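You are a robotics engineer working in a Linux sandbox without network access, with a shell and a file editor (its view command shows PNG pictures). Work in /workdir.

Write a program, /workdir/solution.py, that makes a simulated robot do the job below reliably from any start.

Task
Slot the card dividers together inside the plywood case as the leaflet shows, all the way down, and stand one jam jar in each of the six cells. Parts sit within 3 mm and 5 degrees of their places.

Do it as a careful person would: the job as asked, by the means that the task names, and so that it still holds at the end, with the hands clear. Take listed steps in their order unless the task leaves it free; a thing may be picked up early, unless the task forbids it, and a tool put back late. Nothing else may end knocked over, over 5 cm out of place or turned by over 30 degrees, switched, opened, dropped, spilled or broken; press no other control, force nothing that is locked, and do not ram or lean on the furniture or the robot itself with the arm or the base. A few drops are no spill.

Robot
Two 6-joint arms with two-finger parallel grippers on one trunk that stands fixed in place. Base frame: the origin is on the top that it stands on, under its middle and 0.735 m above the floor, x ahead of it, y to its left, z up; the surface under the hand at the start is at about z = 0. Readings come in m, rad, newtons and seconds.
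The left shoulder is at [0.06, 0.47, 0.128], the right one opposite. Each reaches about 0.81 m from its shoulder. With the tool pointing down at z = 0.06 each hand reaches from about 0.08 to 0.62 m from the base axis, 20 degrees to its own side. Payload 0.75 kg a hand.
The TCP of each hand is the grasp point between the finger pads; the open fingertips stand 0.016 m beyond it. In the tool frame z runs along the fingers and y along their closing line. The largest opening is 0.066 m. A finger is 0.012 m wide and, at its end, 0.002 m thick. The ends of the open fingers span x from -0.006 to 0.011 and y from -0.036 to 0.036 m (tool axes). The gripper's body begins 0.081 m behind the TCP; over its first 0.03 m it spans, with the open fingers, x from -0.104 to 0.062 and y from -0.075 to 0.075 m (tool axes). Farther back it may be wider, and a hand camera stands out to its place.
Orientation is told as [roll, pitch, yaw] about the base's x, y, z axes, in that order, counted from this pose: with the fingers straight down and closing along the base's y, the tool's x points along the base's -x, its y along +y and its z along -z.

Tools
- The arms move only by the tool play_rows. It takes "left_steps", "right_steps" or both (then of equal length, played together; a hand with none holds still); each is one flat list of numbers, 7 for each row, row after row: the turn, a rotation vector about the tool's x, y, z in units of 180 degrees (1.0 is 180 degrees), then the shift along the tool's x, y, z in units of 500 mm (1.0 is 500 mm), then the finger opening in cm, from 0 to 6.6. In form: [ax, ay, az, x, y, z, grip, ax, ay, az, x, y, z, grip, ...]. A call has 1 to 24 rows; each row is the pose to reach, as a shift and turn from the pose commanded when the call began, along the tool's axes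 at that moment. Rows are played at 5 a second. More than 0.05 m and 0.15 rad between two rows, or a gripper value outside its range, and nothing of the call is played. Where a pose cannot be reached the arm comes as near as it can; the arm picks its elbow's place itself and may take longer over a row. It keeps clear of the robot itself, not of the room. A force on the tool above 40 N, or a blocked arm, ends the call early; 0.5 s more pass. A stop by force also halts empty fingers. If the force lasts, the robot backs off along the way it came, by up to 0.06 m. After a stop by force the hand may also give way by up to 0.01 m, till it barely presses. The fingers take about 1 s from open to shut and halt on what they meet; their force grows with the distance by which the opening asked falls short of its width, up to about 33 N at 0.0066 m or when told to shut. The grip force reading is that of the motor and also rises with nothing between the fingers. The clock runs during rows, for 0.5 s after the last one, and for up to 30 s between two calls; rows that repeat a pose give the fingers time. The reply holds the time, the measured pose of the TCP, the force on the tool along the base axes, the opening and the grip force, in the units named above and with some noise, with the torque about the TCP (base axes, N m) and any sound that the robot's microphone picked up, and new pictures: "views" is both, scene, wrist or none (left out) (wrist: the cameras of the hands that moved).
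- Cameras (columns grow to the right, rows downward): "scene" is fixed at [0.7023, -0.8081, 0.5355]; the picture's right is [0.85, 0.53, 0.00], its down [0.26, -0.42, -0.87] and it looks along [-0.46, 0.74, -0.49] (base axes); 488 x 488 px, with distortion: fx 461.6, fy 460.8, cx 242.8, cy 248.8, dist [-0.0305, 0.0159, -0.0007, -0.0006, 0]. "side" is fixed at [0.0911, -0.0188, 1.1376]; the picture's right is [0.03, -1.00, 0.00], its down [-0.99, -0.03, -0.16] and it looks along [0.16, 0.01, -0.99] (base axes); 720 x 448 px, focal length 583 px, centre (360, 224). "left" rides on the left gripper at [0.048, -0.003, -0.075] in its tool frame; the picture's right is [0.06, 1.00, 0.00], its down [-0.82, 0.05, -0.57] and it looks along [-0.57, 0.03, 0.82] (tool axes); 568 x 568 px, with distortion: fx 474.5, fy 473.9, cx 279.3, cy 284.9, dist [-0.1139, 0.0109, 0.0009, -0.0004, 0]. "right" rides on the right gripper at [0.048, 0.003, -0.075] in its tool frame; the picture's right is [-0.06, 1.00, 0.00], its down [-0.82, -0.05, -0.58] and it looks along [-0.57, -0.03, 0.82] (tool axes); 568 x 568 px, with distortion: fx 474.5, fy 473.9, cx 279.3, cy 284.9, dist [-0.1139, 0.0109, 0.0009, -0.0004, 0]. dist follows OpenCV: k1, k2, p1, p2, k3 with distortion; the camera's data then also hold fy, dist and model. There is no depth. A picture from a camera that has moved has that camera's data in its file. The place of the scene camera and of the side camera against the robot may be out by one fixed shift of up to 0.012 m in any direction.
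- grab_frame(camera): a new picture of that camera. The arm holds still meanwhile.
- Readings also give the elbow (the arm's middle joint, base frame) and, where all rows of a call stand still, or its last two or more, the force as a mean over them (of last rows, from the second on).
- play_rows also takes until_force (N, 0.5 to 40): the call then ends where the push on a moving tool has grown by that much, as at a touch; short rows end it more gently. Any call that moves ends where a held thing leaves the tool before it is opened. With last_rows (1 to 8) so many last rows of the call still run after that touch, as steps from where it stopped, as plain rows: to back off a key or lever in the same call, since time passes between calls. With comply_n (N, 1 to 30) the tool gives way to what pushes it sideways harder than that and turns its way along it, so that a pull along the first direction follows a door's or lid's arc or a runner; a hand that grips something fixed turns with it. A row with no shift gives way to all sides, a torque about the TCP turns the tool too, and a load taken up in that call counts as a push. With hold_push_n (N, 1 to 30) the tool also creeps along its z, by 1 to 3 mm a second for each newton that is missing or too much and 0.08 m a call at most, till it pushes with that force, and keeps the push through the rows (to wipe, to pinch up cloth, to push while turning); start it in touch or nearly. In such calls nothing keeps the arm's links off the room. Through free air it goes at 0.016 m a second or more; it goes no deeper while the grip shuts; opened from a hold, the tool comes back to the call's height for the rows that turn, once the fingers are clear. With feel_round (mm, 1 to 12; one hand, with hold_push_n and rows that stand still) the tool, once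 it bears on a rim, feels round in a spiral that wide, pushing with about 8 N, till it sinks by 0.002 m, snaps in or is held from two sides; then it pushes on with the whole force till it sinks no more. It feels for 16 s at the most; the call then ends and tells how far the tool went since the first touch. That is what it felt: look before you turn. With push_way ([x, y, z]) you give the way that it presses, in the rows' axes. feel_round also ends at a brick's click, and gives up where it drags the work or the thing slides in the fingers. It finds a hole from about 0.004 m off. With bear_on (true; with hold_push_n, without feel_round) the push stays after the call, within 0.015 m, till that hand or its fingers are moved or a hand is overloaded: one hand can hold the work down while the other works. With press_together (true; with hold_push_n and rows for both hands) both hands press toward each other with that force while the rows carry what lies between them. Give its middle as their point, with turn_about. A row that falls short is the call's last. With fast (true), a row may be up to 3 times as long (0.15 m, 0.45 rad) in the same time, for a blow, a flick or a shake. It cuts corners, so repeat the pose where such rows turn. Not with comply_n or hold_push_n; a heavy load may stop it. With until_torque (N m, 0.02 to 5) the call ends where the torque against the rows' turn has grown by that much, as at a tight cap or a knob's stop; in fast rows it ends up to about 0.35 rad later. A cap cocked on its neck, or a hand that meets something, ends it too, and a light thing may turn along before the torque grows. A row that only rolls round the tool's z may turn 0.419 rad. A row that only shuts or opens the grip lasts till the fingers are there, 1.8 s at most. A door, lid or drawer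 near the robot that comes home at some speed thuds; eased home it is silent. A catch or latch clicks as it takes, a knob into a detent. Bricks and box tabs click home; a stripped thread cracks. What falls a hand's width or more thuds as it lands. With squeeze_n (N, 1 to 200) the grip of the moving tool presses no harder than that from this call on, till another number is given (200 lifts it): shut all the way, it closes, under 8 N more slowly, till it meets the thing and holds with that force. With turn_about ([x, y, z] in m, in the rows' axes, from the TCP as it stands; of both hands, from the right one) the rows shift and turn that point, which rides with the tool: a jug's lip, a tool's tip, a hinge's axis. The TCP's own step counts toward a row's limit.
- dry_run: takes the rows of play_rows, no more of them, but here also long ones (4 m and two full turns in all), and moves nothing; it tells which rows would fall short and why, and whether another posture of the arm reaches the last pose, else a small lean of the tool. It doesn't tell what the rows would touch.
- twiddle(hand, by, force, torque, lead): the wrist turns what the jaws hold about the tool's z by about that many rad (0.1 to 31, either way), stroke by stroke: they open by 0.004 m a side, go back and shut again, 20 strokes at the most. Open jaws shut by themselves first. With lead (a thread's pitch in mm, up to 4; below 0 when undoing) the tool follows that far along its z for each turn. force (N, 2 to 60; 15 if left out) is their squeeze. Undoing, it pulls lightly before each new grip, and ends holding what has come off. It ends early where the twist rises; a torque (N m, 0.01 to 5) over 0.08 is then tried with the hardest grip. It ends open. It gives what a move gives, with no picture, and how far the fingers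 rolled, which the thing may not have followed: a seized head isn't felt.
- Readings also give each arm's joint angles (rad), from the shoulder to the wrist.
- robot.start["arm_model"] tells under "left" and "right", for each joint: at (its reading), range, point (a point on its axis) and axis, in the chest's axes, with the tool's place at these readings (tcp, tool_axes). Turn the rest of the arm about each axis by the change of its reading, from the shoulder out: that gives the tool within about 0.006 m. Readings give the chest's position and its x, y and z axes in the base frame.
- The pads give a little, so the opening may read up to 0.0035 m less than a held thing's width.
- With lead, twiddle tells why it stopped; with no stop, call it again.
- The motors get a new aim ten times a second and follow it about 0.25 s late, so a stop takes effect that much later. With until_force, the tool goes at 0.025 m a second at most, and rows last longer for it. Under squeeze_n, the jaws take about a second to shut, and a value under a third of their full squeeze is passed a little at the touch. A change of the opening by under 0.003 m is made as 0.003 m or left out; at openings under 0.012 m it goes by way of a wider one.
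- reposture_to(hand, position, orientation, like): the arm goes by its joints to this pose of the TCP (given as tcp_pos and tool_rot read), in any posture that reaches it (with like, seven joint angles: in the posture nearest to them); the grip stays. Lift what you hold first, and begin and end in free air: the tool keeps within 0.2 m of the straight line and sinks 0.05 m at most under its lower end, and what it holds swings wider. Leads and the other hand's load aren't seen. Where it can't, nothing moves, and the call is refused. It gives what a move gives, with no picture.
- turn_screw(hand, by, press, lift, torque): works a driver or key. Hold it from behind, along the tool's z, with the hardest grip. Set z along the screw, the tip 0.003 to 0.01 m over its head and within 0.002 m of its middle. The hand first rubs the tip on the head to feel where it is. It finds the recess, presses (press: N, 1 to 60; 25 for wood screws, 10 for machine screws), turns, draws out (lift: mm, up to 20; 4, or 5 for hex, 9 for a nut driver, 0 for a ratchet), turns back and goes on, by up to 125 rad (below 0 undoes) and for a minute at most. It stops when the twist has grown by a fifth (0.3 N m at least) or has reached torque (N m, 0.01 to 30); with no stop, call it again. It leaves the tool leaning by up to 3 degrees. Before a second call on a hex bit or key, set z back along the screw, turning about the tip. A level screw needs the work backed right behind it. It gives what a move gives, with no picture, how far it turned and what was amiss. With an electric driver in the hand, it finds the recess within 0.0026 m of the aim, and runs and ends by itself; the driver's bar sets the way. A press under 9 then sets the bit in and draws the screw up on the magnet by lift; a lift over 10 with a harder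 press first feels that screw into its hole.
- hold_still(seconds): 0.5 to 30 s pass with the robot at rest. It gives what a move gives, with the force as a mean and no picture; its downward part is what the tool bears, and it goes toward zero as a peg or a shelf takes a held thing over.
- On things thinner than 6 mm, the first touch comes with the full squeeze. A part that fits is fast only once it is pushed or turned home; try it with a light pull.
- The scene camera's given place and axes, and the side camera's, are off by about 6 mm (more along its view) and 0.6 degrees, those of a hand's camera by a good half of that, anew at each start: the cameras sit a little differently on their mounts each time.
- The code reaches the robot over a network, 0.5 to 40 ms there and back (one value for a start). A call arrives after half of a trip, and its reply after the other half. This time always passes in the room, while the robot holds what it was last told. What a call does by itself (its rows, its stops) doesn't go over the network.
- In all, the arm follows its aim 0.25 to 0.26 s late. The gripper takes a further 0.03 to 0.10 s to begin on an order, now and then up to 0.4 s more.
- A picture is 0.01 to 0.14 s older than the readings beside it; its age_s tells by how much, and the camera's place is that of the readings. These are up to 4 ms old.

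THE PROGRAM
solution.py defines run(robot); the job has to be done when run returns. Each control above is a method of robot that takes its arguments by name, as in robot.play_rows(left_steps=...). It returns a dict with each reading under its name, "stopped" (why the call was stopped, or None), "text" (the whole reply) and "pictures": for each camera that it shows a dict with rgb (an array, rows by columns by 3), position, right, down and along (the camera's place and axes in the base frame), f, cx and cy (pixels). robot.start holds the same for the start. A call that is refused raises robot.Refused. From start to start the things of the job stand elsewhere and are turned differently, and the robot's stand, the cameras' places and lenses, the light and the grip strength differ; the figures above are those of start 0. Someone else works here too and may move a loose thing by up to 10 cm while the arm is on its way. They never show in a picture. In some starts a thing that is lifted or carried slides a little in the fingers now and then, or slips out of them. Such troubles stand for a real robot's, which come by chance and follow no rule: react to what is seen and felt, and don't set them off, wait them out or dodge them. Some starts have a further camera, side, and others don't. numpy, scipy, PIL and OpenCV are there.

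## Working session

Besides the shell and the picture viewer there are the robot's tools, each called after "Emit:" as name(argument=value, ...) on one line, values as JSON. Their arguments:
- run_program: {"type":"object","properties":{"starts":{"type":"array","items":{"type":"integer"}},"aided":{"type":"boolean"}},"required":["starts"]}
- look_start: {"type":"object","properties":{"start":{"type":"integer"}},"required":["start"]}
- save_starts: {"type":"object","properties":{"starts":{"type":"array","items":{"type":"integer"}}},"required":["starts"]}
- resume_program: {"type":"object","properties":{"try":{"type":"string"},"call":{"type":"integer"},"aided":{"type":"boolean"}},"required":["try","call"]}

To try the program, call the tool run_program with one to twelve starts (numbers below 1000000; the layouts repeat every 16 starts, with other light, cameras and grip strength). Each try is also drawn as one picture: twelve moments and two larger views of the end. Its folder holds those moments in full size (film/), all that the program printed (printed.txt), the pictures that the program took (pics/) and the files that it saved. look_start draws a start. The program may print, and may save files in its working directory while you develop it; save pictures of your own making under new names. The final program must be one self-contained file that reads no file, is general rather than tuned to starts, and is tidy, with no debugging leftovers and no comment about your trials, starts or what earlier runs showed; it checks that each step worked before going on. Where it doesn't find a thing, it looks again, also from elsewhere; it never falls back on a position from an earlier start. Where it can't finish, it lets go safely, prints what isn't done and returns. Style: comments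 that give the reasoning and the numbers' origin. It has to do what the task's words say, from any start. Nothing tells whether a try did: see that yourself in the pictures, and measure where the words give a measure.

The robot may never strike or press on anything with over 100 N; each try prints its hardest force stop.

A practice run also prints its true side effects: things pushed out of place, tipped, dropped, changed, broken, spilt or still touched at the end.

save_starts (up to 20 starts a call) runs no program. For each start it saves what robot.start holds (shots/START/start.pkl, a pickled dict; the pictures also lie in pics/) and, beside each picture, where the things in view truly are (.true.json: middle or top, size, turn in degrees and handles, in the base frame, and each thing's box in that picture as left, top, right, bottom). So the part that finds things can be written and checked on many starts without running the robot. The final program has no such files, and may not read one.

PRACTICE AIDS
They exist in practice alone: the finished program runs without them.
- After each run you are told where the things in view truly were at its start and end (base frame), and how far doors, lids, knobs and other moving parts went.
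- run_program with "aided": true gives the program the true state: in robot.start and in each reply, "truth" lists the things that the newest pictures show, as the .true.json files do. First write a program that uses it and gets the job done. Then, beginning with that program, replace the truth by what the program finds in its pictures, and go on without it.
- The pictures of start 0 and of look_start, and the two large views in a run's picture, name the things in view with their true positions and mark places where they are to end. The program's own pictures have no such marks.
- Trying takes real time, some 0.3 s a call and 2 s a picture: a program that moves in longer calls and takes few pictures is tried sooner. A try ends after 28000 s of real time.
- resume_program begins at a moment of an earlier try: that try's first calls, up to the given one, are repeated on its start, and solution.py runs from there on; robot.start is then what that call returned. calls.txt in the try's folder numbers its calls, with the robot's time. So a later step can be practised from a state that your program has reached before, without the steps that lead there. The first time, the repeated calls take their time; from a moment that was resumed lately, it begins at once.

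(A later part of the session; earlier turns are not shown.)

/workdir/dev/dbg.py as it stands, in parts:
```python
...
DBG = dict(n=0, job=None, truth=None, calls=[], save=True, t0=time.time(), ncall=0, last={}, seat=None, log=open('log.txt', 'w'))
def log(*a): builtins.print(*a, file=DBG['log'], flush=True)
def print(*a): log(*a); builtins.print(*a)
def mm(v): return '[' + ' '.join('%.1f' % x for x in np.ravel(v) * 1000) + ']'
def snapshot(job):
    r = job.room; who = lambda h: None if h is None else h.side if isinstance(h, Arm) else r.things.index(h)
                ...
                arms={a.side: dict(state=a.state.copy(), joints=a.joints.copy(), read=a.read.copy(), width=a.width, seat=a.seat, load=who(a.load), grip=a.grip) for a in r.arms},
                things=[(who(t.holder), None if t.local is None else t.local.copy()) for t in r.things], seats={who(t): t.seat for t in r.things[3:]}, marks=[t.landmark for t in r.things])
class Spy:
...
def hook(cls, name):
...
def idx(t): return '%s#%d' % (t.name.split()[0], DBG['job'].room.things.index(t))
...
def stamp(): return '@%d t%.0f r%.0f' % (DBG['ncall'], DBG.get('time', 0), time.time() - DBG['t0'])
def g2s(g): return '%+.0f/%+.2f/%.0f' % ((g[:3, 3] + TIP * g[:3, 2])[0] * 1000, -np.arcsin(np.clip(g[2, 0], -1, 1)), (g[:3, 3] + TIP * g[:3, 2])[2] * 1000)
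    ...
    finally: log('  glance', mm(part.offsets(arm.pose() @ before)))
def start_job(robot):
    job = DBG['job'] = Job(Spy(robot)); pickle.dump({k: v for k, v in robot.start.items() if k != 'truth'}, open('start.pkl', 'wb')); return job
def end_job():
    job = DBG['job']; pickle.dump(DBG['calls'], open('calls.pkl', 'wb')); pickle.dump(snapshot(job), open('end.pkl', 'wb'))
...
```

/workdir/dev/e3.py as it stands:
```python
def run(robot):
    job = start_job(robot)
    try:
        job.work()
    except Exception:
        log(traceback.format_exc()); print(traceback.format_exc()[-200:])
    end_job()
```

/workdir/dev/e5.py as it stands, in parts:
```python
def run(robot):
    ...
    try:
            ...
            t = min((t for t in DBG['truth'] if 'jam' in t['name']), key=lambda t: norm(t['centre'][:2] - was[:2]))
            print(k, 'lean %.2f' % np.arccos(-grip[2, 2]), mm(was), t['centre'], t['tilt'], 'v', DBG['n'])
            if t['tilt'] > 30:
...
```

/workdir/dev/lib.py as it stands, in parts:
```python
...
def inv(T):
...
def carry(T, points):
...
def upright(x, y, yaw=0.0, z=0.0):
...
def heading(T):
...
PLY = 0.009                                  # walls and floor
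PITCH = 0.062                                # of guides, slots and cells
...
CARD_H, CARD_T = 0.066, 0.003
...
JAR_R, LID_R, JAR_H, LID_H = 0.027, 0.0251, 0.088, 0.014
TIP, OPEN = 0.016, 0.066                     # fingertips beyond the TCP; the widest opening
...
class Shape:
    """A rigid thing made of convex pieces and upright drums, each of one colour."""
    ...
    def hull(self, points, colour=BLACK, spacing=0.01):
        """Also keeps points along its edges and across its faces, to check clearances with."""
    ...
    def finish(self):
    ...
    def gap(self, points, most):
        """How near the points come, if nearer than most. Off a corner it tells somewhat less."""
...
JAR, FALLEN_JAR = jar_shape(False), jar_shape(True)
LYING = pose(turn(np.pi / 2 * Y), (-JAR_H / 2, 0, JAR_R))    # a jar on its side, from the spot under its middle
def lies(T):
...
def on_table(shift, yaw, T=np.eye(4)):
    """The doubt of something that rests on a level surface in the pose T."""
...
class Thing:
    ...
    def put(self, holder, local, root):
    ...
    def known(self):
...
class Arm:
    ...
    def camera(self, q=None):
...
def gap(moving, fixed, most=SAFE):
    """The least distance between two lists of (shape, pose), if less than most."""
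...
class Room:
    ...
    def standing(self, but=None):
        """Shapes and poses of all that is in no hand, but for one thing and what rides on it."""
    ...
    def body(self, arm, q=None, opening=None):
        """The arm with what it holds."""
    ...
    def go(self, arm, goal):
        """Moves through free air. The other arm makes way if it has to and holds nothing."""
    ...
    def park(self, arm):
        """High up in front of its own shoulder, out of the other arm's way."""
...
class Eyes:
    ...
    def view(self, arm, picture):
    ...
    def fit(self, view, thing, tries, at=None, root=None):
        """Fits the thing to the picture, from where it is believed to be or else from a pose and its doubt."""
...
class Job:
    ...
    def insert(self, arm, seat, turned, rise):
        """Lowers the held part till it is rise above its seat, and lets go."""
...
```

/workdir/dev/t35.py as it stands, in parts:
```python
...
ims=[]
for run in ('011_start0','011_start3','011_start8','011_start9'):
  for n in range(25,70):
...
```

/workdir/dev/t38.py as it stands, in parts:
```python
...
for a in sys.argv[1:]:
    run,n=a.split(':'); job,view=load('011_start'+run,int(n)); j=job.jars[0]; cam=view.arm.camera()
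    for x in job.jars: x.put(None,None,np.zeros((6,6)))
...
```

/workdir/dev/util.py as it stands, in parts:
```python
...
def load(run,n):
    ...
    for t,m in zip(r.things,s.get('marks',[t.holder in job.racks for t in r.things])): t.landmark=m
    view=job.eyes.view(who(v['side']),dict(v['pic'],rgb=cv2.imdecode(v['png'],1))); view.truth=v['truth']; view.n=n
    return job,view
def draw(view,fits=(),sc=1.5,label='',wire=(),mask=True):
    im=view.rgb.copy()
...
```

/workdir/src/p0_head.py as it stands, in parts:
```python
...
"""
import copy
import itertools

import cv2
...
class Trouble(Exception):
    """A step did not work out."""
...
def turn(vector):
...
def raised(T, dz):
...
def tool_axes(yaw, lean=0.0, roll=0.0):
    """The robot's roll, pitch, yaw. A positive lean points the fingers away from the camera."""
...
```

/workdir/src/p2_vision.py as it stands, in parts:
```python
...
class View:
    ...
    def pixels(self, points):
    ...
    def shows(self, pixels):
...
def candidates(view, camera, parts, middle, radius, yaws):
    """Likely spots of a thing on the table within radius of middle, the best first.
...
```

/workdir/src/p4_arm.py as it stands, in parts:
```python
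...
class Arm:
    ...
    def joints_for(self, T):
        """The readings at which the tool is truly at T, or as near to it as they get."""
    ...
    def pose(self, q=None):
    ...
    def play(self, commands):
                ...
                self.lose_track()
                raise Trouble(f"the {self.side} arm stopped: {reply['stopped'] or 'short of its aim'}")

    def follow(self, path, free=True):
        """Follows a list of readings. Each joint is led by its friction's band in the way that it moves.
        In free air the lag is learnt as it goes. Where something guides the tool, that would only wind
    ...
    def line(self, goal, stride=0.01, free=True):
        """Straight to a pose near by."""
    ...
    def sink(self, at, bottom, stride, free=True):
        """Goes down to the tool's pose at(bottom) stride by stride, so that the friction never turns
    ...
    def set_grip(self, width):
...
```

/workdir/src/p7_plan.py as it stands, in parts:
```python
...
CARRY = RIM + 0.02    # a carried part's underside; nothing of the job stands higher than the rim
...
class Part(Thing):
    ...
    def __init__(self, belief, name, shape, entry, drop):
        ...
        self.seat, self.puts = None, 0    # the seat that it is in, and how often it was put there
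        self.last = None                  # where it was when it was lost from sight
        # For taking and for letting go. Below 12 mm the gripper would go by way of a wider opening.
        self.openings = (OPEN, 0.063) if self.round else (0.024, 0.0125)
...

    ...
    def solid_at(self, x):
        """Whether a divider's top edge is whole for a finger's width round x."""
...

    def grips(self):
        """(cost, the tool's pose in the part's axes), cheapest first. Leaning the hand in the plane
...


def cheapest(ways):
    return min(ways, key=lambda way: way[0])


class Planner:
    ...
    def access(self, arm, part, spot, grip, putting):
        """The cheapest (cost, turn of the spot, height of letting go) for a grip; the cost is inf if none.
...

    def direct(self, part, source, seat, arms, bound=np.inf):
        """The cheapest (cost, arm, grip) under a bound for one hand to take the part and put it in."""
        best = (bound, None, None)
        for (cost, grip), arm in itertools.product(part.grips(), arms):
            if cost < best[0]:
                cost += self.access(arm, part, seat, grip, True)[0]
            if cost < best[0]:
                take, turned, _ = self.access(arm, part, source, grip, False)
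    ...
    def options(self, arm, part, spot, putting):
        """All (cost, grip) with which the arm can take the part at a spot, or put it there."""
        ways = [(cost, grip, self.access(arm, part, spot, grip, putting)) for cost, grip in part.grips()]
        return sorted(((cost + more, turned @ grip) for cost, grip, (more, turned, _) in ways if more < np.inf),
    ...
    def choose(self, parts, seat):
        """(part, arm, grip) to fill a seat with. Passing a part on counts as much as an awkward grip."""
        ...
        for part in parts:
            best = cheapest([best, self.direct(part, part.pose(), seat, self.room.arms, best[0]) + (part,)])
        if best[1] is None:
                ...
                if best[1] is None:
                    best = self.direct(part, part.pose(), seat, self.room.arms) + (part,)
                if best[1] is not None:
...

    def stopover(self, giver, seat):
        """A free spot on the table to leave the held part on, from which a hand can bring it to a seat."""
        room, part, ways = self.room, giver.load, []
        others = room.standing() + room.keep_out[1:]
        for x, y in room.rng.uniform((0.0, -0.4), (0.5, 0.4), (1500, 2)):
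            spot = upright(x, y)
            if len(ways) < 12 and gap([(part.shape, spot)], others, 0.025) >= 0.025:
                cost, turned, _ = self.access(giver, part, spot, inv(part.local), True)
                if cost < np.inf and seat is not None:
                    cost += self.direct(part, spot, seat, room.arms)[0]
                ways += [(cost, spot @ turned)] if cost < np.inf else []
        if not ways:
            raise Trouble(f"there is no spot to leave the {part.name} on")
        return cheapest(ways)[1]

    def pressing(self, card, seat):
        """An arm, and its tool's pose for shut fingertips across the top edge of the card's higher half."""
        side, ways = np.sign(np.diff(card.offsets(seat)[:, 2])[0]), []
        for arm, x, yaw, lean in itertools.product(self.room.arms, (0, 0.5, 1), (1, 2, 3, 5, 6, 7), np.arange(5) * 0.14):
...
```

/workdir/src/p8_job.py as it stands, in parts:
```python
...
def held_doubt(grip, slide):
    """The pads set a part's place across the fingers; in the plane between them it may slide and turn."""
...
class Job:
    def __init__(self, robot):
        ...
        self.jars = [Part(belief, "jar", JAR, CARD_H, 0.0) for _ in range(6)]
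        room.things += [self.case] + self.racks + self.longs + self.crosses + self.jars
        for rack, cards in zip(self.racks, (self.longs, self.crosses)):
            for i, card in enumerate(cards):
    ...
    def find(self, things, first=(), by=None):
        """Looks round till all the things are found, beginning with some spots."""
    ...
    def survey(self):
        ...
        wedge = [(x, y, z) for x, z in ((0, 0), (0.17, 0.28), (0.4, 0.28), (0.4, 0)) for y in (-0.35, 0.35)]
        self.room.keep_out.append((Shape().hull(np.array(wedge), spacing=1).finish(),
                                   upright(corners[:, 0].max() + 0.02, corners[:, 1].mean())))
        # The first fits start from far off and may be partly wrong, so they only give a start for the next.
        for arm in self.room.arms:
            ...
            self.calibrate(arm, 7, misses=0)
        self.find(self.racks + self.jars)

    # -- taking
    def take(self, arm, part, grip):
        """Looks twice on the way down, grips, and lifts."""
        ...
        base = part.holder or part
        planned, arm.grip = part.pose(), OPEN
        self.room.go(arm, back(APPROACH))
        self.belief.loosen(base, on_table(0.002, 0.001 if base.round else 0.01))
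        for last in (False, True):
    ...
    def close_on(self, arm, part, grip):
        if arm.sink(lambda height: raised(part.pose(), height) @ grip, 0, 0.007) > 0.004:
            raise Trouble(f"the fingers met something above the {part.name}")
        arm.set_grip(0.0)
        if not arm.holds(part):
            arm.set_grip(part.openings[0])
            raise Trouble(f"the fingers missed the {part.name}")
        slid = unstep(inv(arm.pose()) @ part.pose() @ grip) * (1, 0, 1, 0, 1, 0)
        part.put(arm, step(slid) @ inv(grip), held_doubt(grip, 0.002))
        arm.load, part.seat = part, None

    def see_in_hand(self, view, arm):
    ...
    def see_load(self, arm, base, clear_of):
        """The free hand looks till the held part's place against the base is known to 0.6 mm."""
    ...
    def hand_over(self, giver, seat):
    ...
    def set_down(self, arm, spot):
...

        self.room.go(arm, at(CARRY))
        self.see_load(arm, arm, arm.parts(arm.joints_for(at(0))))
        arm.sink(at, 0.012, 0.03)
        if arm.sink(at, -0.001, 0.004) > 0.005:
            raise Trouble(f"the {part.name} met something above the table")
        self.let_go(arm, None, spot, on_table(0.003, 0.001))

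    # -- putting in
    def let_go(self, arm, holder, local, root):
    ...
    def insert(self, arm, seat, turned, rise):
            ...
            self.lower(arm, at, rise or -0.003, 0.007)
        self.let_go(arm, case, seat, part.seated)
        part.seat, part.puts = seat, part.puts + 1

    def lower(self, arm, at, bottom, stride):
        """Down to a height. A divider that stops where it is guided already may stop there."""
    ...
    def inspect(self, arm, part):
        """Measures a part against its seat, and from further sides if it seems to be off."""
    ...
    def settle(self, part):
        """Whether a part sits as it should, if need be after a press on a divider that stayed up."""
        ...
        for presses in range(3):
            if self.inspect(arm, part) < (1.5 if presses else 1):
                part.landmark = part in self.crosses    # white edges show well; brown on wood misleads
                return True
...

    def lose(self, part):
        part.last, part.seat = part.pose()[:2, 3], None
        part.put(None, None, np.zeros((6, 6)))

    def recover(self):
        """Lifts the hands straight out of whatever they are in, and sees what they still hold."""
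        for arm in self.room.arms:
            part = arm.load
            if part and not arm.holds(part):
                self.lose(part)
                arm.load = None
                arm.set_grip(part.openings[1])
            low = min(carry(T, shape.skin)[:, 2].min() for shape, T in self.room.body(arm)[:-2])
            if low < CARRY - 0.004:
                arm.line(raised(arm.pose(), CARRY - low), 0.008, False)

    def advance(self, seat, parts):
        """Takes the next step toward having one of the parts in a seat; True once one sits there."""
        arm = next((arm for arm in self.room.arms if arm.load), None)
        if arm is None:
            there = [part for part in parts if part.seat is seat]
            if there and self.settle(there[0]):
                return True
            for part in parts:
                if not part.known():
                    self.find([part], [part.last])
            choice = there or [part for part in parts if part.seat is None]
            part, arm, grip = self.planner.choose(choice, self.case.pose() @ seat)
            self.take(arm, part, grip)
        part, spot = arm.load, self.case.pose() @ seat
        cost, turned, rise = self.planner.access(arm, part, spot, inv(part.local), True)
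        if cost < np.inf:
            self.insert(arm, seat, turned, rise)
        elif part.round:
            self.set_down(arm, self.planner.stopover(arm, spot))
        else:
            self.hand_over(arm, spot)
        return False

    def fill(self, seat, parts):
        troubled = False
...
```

View /workdir/dev/v.png

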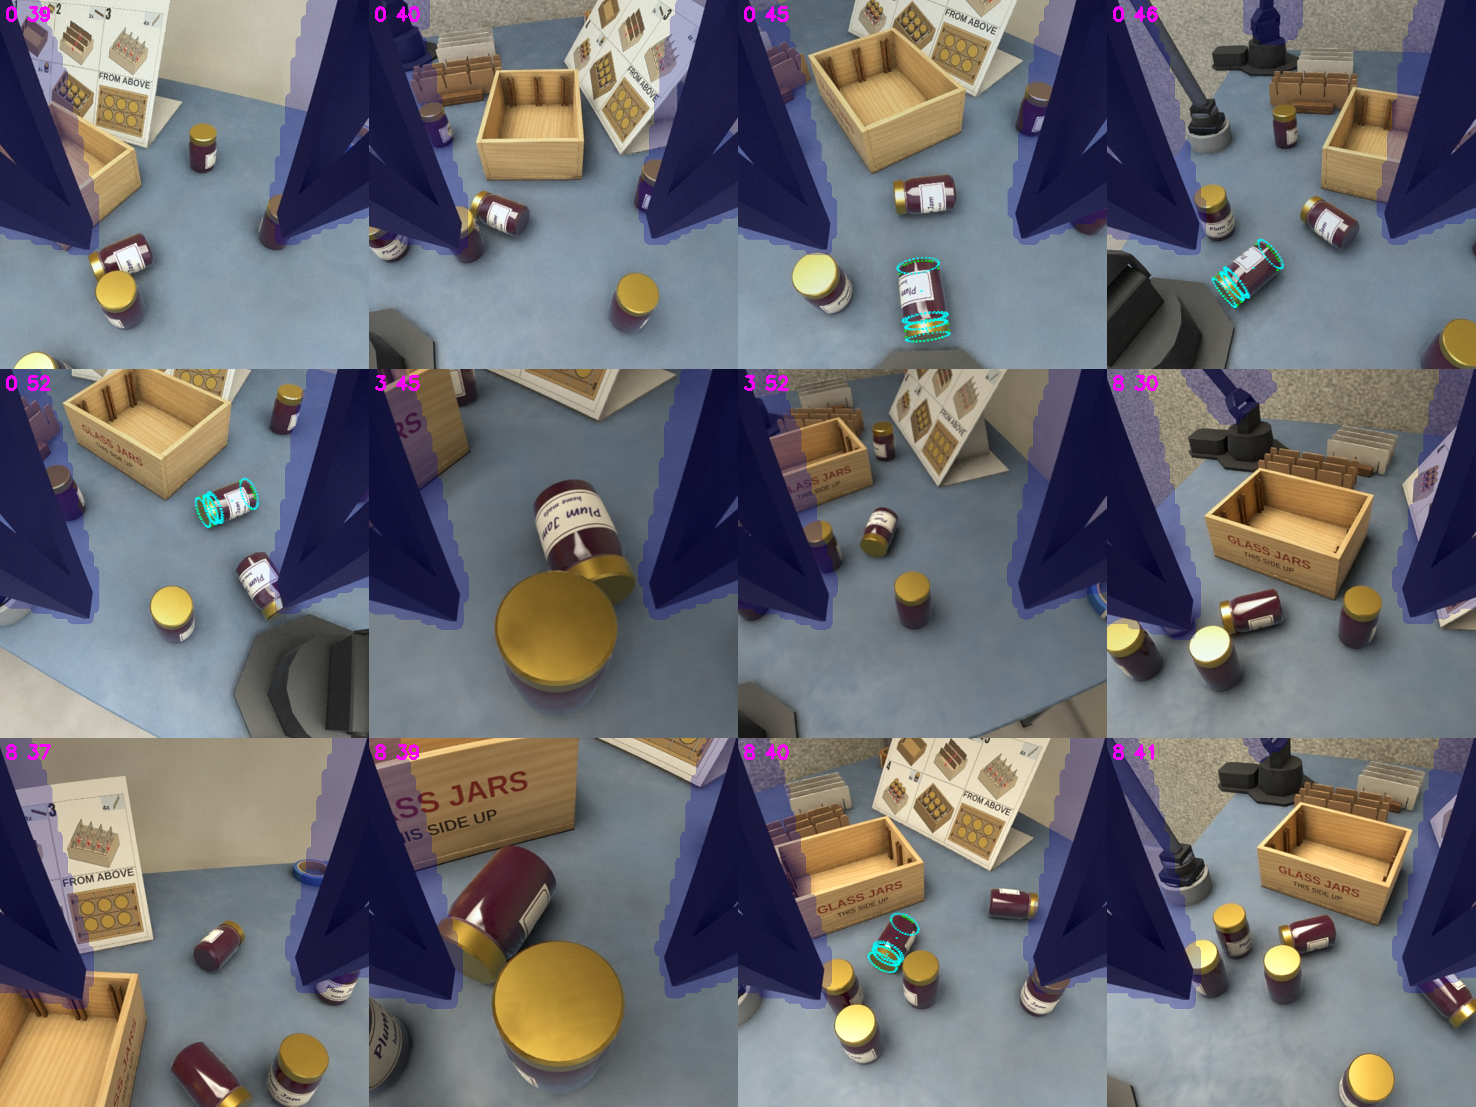

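```bash
cd /workdir; cat > dev/t39.py <<'E'
import sys; sys.path.insert(0,'/workdir/dev')
from util import *
for a in sys.argv[1:]:
    run,n=a.split(':'); job,view=load('011_start'+run,int(n)); j=job.jars[0]; cam=view.arm.camera()
    d=cam[:3,2]; mid=(cam[:3,3]+d*(cam[2,3]-.05)/-d[2])[:2]
    for x in job.jars: x.put(None,None,np.zeros((6,6)))
    c=candidates(view,cam,[(JAR,LYING)],mid,.24,np.arange(0,np.pi,.07))
    for t in view.truth:
        p=carry(inv(cam),np.array(t['centre'])); u=view.pixels(p)
        if 'jam' in t['name'] and t['tilt']>30 and view.shows(u):
            k=int(np.argmin([norm(s[:2,3]-t['centre'][:2]) for s in c]))
            fs=[job.eyes.fit(view,j,1,c[k]@upright(0,0,s)@LYING,on_table(.006,.1,LYING)) for s in (0,np.pi)]
            ft=[job.eyes.fit(view,j,3,upright(*t['centre'][:2],np.radians(t['yaw']+s))@LYING,on_table(.006,.1,LYING)) for s in (90,-90)]
            q=lambda fs:['%.2f/%d'%(f.quality,len(f.marks)) if f else None for f in fs]
            print(a,'d%.2f'%p[2],'cand',k,len(c),(c[k][:2,3]-t['centre'][:2])*1000,'%.0f'%((np.degrees(heading(c[k]))-t['yaw'])%180-90),q(fs),'from truth',q(ft),'gap %.0f'%(1000*gap([(JAR,c[k]@LYING)],job.room.standing())))
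E
python3 dev/t39.py 0:45 0:46 3:52 8:30 8:37 8:40 8:41 9:55 9:63 8:55
```

```text
0:45 d0.37 cand 0 46 [1.45 4.17] 1 ['0.37/35', '0.89/33'] from truth ['0.89/33', '0.37/35'] gap 8
0:45 d0.46 cand 1 46 [5.45 4.17] -1 ['0.60/27', '0.53/27'] from truth ['0.50/27', '0.63/27'] gap 30
0:46 d0.44 cand 0 43 [-0.27  5.76] 1 ['0.34/26', '0.83/26'] from truth ['0.86/26', '0.34/26'] gap 8
0:46 d0.51 cand 2 43 [-2.27 11.76] 3 ['0.54/21', '0.28/22'] from truth ['0.27/23', '0.62/21'] gap 30
3:52 d0.59 cand 1 16 [ -9.33 -10.96] 3 [None, None] from truth [None, None] gap 30
8:30 d0.47 cand 0 50 [0.09 0.14] 4 ['0.41/24', '0.52/24'] from truth ['0.41/24', '0.56/24'] gap 30
8:37 d0.34 cand 23 41 [40.92 -9.06] -80 ['0.23/32', '0.23/32'] from truth ['0.56/22', '0.71/18'] gap 30
8:37 d0.53 cand 12 41 [-3.08  1.94] 9 ['0.08/23', '0.62/21'] from truth ['0.33/24', '0.71/21'] gap 30
8:40 d0.53 cand 0 50 [13.94  3.67] -4 ['0.59/19', '0.85/23'] from truth ['0.64/19', '0.81/23'] gap 30
8:40 d0.59 cand 20 50 [-8.06 -3.33] 89 [None, None] from truth [None, None] gap 30
8:41 d0.53 cand 1 50 [2.95 3.33] 0 ['0.43/25', '0.68/25'] from truth ['0.43/25', '0.71/25'] gap 30
8:41 d0.45 cand 9 50 [ -99.05 -133.67] -39 ['0.23/27', '0.27/27'] from truth [None, '0.74/16'] gap 30
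9:55 d0.59 cand 6 50 [-4.89 -3.86] 17 [None, None] from truth [None, None] gap 30
9:55 d0.36 cand 28 50 [-43.89  38.14] -50 ['0.30/27', '0.07/27'] from truth ['0.89/33', '0.82/25'] gap 30
9:55 d0.45 cand 3 50 [5.11 0.14] 13 ['0.26/24', '0.67/33'] from truth ['0.71/32', '0.47/33'] gap 30
9:55 d0.53 cand 24 50 [11.11  9.14] -64 ['0.05/16', '0.03/26'] from truth ['0.33/21', '0.59/19'] gap 30
9:63 d0.47 cand 24 50 [7.87 2.11] -5 ['0.83/21', '0.47/27'] from truth ['0.83/21', '0.31/23'] gap 30
9:63 d0.35 cand 0 50 [129.87 -35.89] 8 ['0.06/28', '0.14/18'] from truth [None, '0.85/17'] gap 30
8:55 d0.49 cand 2 39 [15.6  2.8] -4 ['0.11/24', '0.63/27'] from truth ['0.37/24', '0.61/28'] gap 30
8:55 d0.41 cand 9 39 [-0.4 -3.2] 0 [None, '0.39/20'] from truth ['0.39/20', None] gap 30
```

```bash
cd /workdir; python3 - <<'E'
def sub(p,*pairs):
    s=open(p).read()
    for a,b in zip(pairs[::2],pairs[1::2]):
        assert s.count(a)==1,(p,a,s.count(a)); s=s.replace(a,b)
    open(p,'w').write(s)
def between(p,a,b,new):
    s=open(p).read(); i=s.index(a); j=s.index(b,i) if b else len(s); open(p,'w').write(s[:i]+new+s[j:])
sub('src/p4_arm.py','''                raise Trouble(f"the {self.side} arm stopped: {reply['stopped'] or 'short of its aim'}")
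''','''                raise Trouble(f"the {self.side} arm stopped: {reply['stopped'] or 'short of its aim'}")
            if self.load and not self.holds(self.load):
                raise Trouble(f"the {self.load.name} has left the {self.side} hand")
''')
between('src/p7_plan.py','    def grips(self):','def cheapest','''    def grips(self, spot):
        """(cost, the tool's pose in the part's axes), cheapest first. Leaning the hand in the plane
        between the fingers adds up to 0.13 m of reach; a deep grip near the middle holds best."""
        leans = np.arange(-5, 6) * 0.14
        if not self.round:
            holds = [(12 * abs(x) + 15 * (0.022 - deep), (x, 0, CARD_H), deep)
                     for x in np.arange(-6, 7) * PITCH / 4 if self.solid_at(x) for deep in (0.014, 0.022)]
        elif lies(spot):    # round the body, best from half way between its lid and its side, to stand it up
            holds, leans = [(0, (0, 0, JAR_H / 2), TIP)], np.r_[5:17, -16:-4] * 0.14
        else:               # by the lid, so that the fingertips stay above the dividers
            holds = [(0, (0, 0, JAR_H - 0.006), 0.009)]
        ways = [(cost + abs(lean) + 3 * lean ** 2, pose(tool_axes(0, lean), at) @ pose(p=(deep - TIP) * Z))
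                for cost, at, deep in holds for lean in leans]
        return sorted(ways, key=lambda way: way[0])


''')
sub('src/p7_plan.py','''        """The cheapest (cost, arm, grip) under a bound for one hand to take the part and put it in."""
        best = (bound, None, None)
        for (cost, grip), arm in itertools.product(part.grips(), arms):
            if cost < best[0]:
''','''        """The cheapest (cost, arm, grip) under a bound for one hand to take the part and put it in.
        A fallen jar has to be stood up first, so for that only the taking counts."""
        best = (bound, None, None)
        for (cost, grip), arm in itertools.product(part.grips(source), self.room.arms):
            if cost < best[0] and not lies(source):
''','def direct(self, part, source, seat, arms, bound=np.inf)','def direct(self, part, source, seat, bound=np.inf)',
'for cost, grip in part.grips()]','for cost, grip in part.grips(spot)]',
'self.direct(part, part.pose(), seat, self.room.arms, best[0])','self.direct(part, part.pose(), seat, best[0])',
'self.direct(part, part.pose(), seat, self.room.arms) + (part,)','self.direct(part, part.pose(), seat) + (part,)',
'''        self.last = None                  # where it was when it was lost from sight
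''','''        self.done = False                 # whether it was seen to sit there as it should
        self.source = self.last = None    # its holder and pose when it was taken; where it was lost
''')
between('src/p7_plan.py','    def stopover(','    def pressing(','''    def stopover(self, giver, seat):
        """A free spot on the table to leave the held part on, from which a hand can bring it to a seat.
        A jar that this grip can't stand up is laid down where the next grip is a better one."""
        room, part, ways = self.room, giver.load, []
        others = room.standing() + room.keep_out[1:]
        for stance in [np.eye(4)] + [LYING] * part.round:
            for x, y, yaw in room.rng.uniform((0.0, -0.45, -np.pi), (0.5, 0.45, np.pi), (1500, 3)):
                spot = upright(x, y, yaw) @ stance
                if len(ways) < 12 and gap([(part.shape, spot)], others, 0.025) >= 0.025:
                    cost, turned, _ = self.access(giver, part, spot, inv(part.local), True)
                    if cost < np.inf and seat is not None:
                        cost += self.direct(part, spot, seat)[0]
                    ways += [(cost, spot @ turned)] if cost < np.inf else []
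            if ways:
                return cheapest(ways)[1]
        raise Trouble(f"there is no spot to leave the {part.name} on")

''')
sub('src/p8_job.py','''        room.things += [self.case] + self.racks + self.longs + self.crosses + self.jars
''','''        self.parts = self.longs + self.crosses + self.jars
        room.things += [self.case] + self.racks + self.parts
''','''        self.room.keep_out.append((Shape().hull(np.array(wedge), spacing=1).finish(),
                                   upright(corners[:, 0].max() + 0.02, corners[:, 1].mean())))
''','''        self.room.keep_out[1:] = [(Shape().hull(np.array(wedge), spacing=1).finish(),
                                   upright(corners[:, 0].max() + 0.02, corners[:, 1].mean()))]
''','''        self.find(self.racks + self.jars)
''','''        self.find([thing for thing in self.racks + self.jars if not thing.known()])
        return True
''','''        planned, arm.grip = part.pose(), OPEN
''','''        planned, part.source, arm.grip = part.pose(), (part.holder, part.local), OPEN
''','on_table(0.002, 0.001 if base.round else 0.01))','on_table(0.002, 0.01, base.pose()))',
'''        if arm.sink(lambda height: raised(part.pose(), height) @ grip, 0, 0.007) > 0.004:
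            raise Trouble(f"the fingers met something above the {part.name}")
        arm.set_grip(0.0)
        if not arm.holds(part):
            arm.set_grip(part.openings[0])
            raise Trouble(f"the fingers missed the {part.name}")
''','''        arrived = arm.sink(lambda height: raised(part.pose(), height) @ grip, 0, 0.007) < 0.004
        if arrived:
            arm.set_grip(0.0)
        if not (arrived and arm.holds(part)):
            arm.set_grip(part.openings[0])
            if part.holder is None:
                self.lose(part)
            raise Trouble(f"the fingers missed the {part.name}" if arrived else "the fingers met something")
''','''        arm.load, part.seat = part, None
''','''        arm.load, part.seat, part.done = part, None, False
''','''        self.room.go(arm, at(CARRY))
        self.see_load(arm, arm, arm.parts(arm.joints_for(at(0))))
        arm.sink(at, 0.012, 0.03)
        if arm.sink(at, -0.001, 0.004) > 0.005:
            raise Trouble(f"the {part.name} met something above the table")
        self.let_go(arm, None, spot, on_table(0.003, 0.001))
''','''        self.room.go(arm, at(CARRY))
        # It may have slid down in the fingers by a centimetre or so, and touch that much sooner.
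        if arm.sink(at, 0.016, 0.015) > 0.022 or arm.sink(at, -0.003, 0.004) > 0.015:
            raise Trouble(f"the {part.name} met something above the table")
        self.let_go(arm, None, spot, on_table(0.004, 0.05, spot))
''','''        self.let_go(arm, case, seat, part.seated)
        part.seat, part.puts = seat, part.puts + 1
''','''        part.seat, part.puts = seat, part.puts + 1
        self.let_go(arm, case, seat, part.seated)
''','''            if self.inspect(arm, part) < (1.5 if presses else 1):
''','''            part.done = self.inspect(arm, part) < (1.5 if presses else 1)
            if part.done:
''')
between('src/p8_job.py','    def lose(self, part):',None,'''    def lose(self, part):
        part.last, part.seat, part.done = part.pose()[:2, 3], None, False
        part.put(None, None, np.zeros((6, 6)))

    def dropped(self, part, seat):
        """A part that slips out over its seat, or over where it came from, is first looked for in there."""
        for holder, local in (self.case, seat), part.source:
            if holder is not None and local is not None and norm((holder.pose() @ local - part.pose())[:2, 3]) < 0.03:
                part.put(holder, local, part.seated)
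                part.seat = seat if local is seat else None
                return
        self.lose(part)

    def recover(self, seat):
        """Lifts the hands straight out of whatever they are in, and sees what they still hold."""
        for arm in self.room.arms:
            if arm.load and not arm.holds(arm.load):
                part, arm.load = arm.load, None
                self.dropped(part, seat)
            low = min(carry(T, shape.skin)[:, 2].min() for shape, T in self.room.body(arm)[:-2])
            if low < CARRY - 0.004:
                arm.line(raised(arm.pose(), CARRY - low), 0.008, False)

    def advance(self, seat, parts):
        """Takes the next step toward having one of the parts in a seat; True once one sits there."""
        arm = next((arm for arm in self.room.arms if arm.load), None)
        if arm is None:
            there = [part for part in parts if part.seat is seat]
            if there and self.settle(there[0]):
                return True
            for part in parts:
                if not part.known():
                    self.find([part], [part.last])
            choice = there or [part for part in parts if part.seat is None]
            part, arm, grip = self.planner.choose(choice, self.case.pose() @ seat)
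            self.take(arm, part, grip)
        part, spot = arm.load, self.case.pose() @ seat
        cost, turned, rise = self.planner.access(arm, part, spot, inv(part.local), True)
        if cost < np.inf:
            self.insert(arm, seat, turned, rise)
        elif part.round:
            self.set_down(arm, self.planner.stopover(arm, spot))
        else:
            self.hand_over(arm, spot)
        return False

    def withdraw(self):
        """Leaves whatever a hand still holds on the table, and takes both hands away."""
        for arm in self.room.arms:
            if arm.load:
                self.set_down(arm, self.planner.stopover(arm, None))
        for arm in self.room.arms:
            arm.grip = OPEN
            self.room.park(arm)
        return True

    def persist(self, action, seat=None, troubled=False):
        """Repeats an action till it is done, but gives up when the same trouble keeps coming."""
        troubles = []
        for _ in range(30):
            try:
                if troubled:
                    self.recover(seat)
                troubled = False
                if action():
                    return
            except Trouble as trouble:
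                troubles.append(str(trouble))
                if troubles.count(str(trouble)) == 6:
                    raise
                print(f"Trying again: {trouble}.")
                troubled = True
        raise Trouble("a part would not go into its place")

    def work(self):
        self.persist(self.survey)
        stages = ((self.longs, [upright(0, y * PITCH, 0, PLY) for y in (0, -1, 1)]),
                  (self.crosses, [upright(x * PITCH, 0, np.pi / 2, PLY) for x in (-0.5, 0.5, -1.5, 1.5)]),
                  (self.jars, [upright(x * PITCH, y * PITCH, 0, PLY) for x in (-1, 0, 1) for y in (-0.5, 0.5)]))
        for parts, seats in stages:
            if parts is self.jars:    # the far cells first, while no jar is in the leaning hand's way
                middle = np.mean([jar.pose()[:3, 3] for jar in parts], 0)
                near = min(self.room.arms, key=lambda arm: norm(arm.shoulder - middle)).shoulder
                seats.sort(key=lambda seat: -norm((self.case.pose() @ seat)[:3, 3] - near))
            for seat in seats + seats:    # the second round checks that none was disturbed by the next
                self.persist(functools.partial(self.advance, seat, parts), seat)


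def run(robot):
    job = Job(robot)
    for action in job.work, functools.partial(job.persist, job.withdraw, troubled=True):
        try:
            action()
        except (Trouble, np.linalg.LinAlgError) as trouble:
            print(f"Giving up: {trouble}.")
    left = [part.name for part in job.parts if not part.done]
    print(f"Not seen in place: {', '.join(left)}." if left else "All dividers and jars were seen in their places.")
''')
sub('src/p0_head.py','import copy\n','import copy\nimport functools\n')
sub('dev/dbg.py','''def start_job(robot):
    job = DBG['job'] = Job(Spy(robot)); pickle.dump({k: v for k, v in robot.start.items() if k != 'truth'}, open('start.pkl', 'wb')); return job
''','''@hook(Job, 'set_down')
def _(old, self, arm, spot):
    print('SET', arm.side, idx(arm.load), 'lying' if lies(spot) else '', mm(spot[:2, 3]), g2s(inv(arm.load.local)), stamp()); old(arm, spot)
@hook(Job, '__init__')
def _(old, self, robot):
    old(Spy(robot)); DBG['job'] = self; pickle.dump({k: v for k, v in robot.start.items() if k != 'truth'}, open('start.pkl', 'wb'))
def start_job(robot): return Job(robot)
''',"marks=[t.landmark for t in r.things])","marks=[t.landmark for t in r.things], wedge=[(s.skin, T) for s, T in r.keep_out[1:]])")
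open('dev/e3.py','w').write('''real_run = run
def run(robot):
    try:
        real_run(robot)
    except Exception:
        log(traceback.format_exc()); print(traceback.format_exc()[-300:])
    end_job()
''')
s=open('dev/util.py').read()
s=s.replace("    view=job.eyes.view(","    r.keep_out[1:]=[(Shape().hull(p,spacing=1).finish(),T) for p,T in s.get('wedge',[])]\n    view=job.eyes.view(").replace("    return job\n","    r.keep_out[1:]=[(Shape().hull(p,spacing=1).finish(),T) for p,T in s.get('wedge',[])]\n    return job\n")
open('dev/util.py','w').write(s)
E
cat > dev/e6.py <<'E'
# jars alone: the first three are dropped from a tilted hand, then all go through the usual steps
def run(robot):
    job = start_job(robot)
    try:
        job.persist(job.survey); room = job.room
        seats = [upright(x * PITCH, y * PITCH, 0, PLY) for x in (-1, 0, 1) for y in (-0.5, 0.5)]
        for jar, seat in zip(job.jars[1:5], (seats[0], seats[5], seats[1], seats[4])):
            def drop():
                if not jar.known(): job.find([jar], [jar.last])
                if lies(jar.pose()): return True
                _, arm, grip = cheapest([(o[0], a, o[1]) for a in room.arms for o in job.planner.options(a, jar, jar.pose(), False)[:1]])
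                job.take(arm, jar, grip)
                arm.line(raised(arm.pose(), -0.03) @ pose(turn(room.rng.choice([-.15, .15]) * X)))
                arm.load = None; job.lose(jar); arm.set_grip(OPEN); arm.line(raised(arm.pose(), 0.06))
            try:
                job.persist(drop); print('LIES', idx(jar), mm(carry(jar.pose(), JAR.middle)), mm(jar.pose()[:3, 2]), stamp())
                def lift():
                    if jar.known() and jar.holder is None and not lies(jar.pose()) and jar.source[1] is not None and lies(jar.source[1]): return True
                    if jar.holder is job.case: return True
                    job.advance(seat, [jar])
                job.persist(lift, seat)
            except Trouble as t:
                print('FAILED', t); job.persist(job.withdraw, troubled=True)
    except Exception:
        log(traceback.format_exc()); print(traceback.format_exc()[-300:])
    end_job()
E
python3 dev/build.py dev/dbg.py dev/e6.py; cat > dev/t40.py <<'E'
import sys; sys.path.insert(0,'/workdir/dev')
from util import *
job,view=load('011_start9',56); r=job.room; j=job.jars[0]; seat=job.case.pose()@upright(0,.031,0,PLY)
for x in job.jars: x.put(None,None,np.zeros((6,6)))
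rng=np.random.default_rng(1)
for k in range(10):
    spot=upright(rng.uniform(.05,.55),rng.uniform(-.5,-.17),rng.uniform(-3.14,3.14))@LYING
    j.put(None,spot,on_table(.002,.01,spot)); r.left.load=r.right.load=None
    if gap([(JAR,spot)],r.standing(but=j))<0: continue
    t0=time.time()
    try:
        part,arm,grip=job.planner.choose([j],seat); t1=time.time()
        j.put(arm,inv(grip),held_doubt(grip,.002)); arm.load=j
        s=job.planner.stopover(arm,seat)
        print(carry(spot,JAR.middle)[:2],'%.0f'%np.degrees(np.arctan2(spot[1,2],spot[0,2])),arm.side,'lean %.2f'%np.arccos(-grip[2,2]),'-> lying' if lies(s) else '-> up',s[:2,3],'%.1f %.1f s'%(t1-t0,time.time()-t1))
    except Trouble as t: print(carry(spot,JAR.middle)[:2],t)
E
python3 dev/t40.py
```

```text
[ 0.31 -0.19] -128 right lean 1.12 -> up [ 0.45 -0.25] 0.9 1.1 s
[ 0.52 -0.4 ] -28 right lean 0.84 -> up [ 0.45 -0.16] 0.6 0.7 s
[ 0.46 -0.36] 18 right lean 0.98 -> up [ 0.44 -0.16] 0.6 1.3 s
[ 0.06 -0.25] 14 right lean 0.70 -> up [ 0.25 -0.35] 0.1 0.9 s
[ 0.21 -0.24] -71 right lean 0.70 -> up [ 0.06 -0.27] 0.0 1.1 s
[ 0.28 -0.46] -35 right lean 0.70 -> up [ 0.26 -0.37] 0.0 1.2 s
[ 0.19 -0.34] 173 right lean 0.70 -> up [ 0.26 -0.31] 0.1 1.1 s
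[ 0.53 -0.26] 15 right lean 1.40 -> lying [ 0.42 -0.45] 0.6 9.4 s
```

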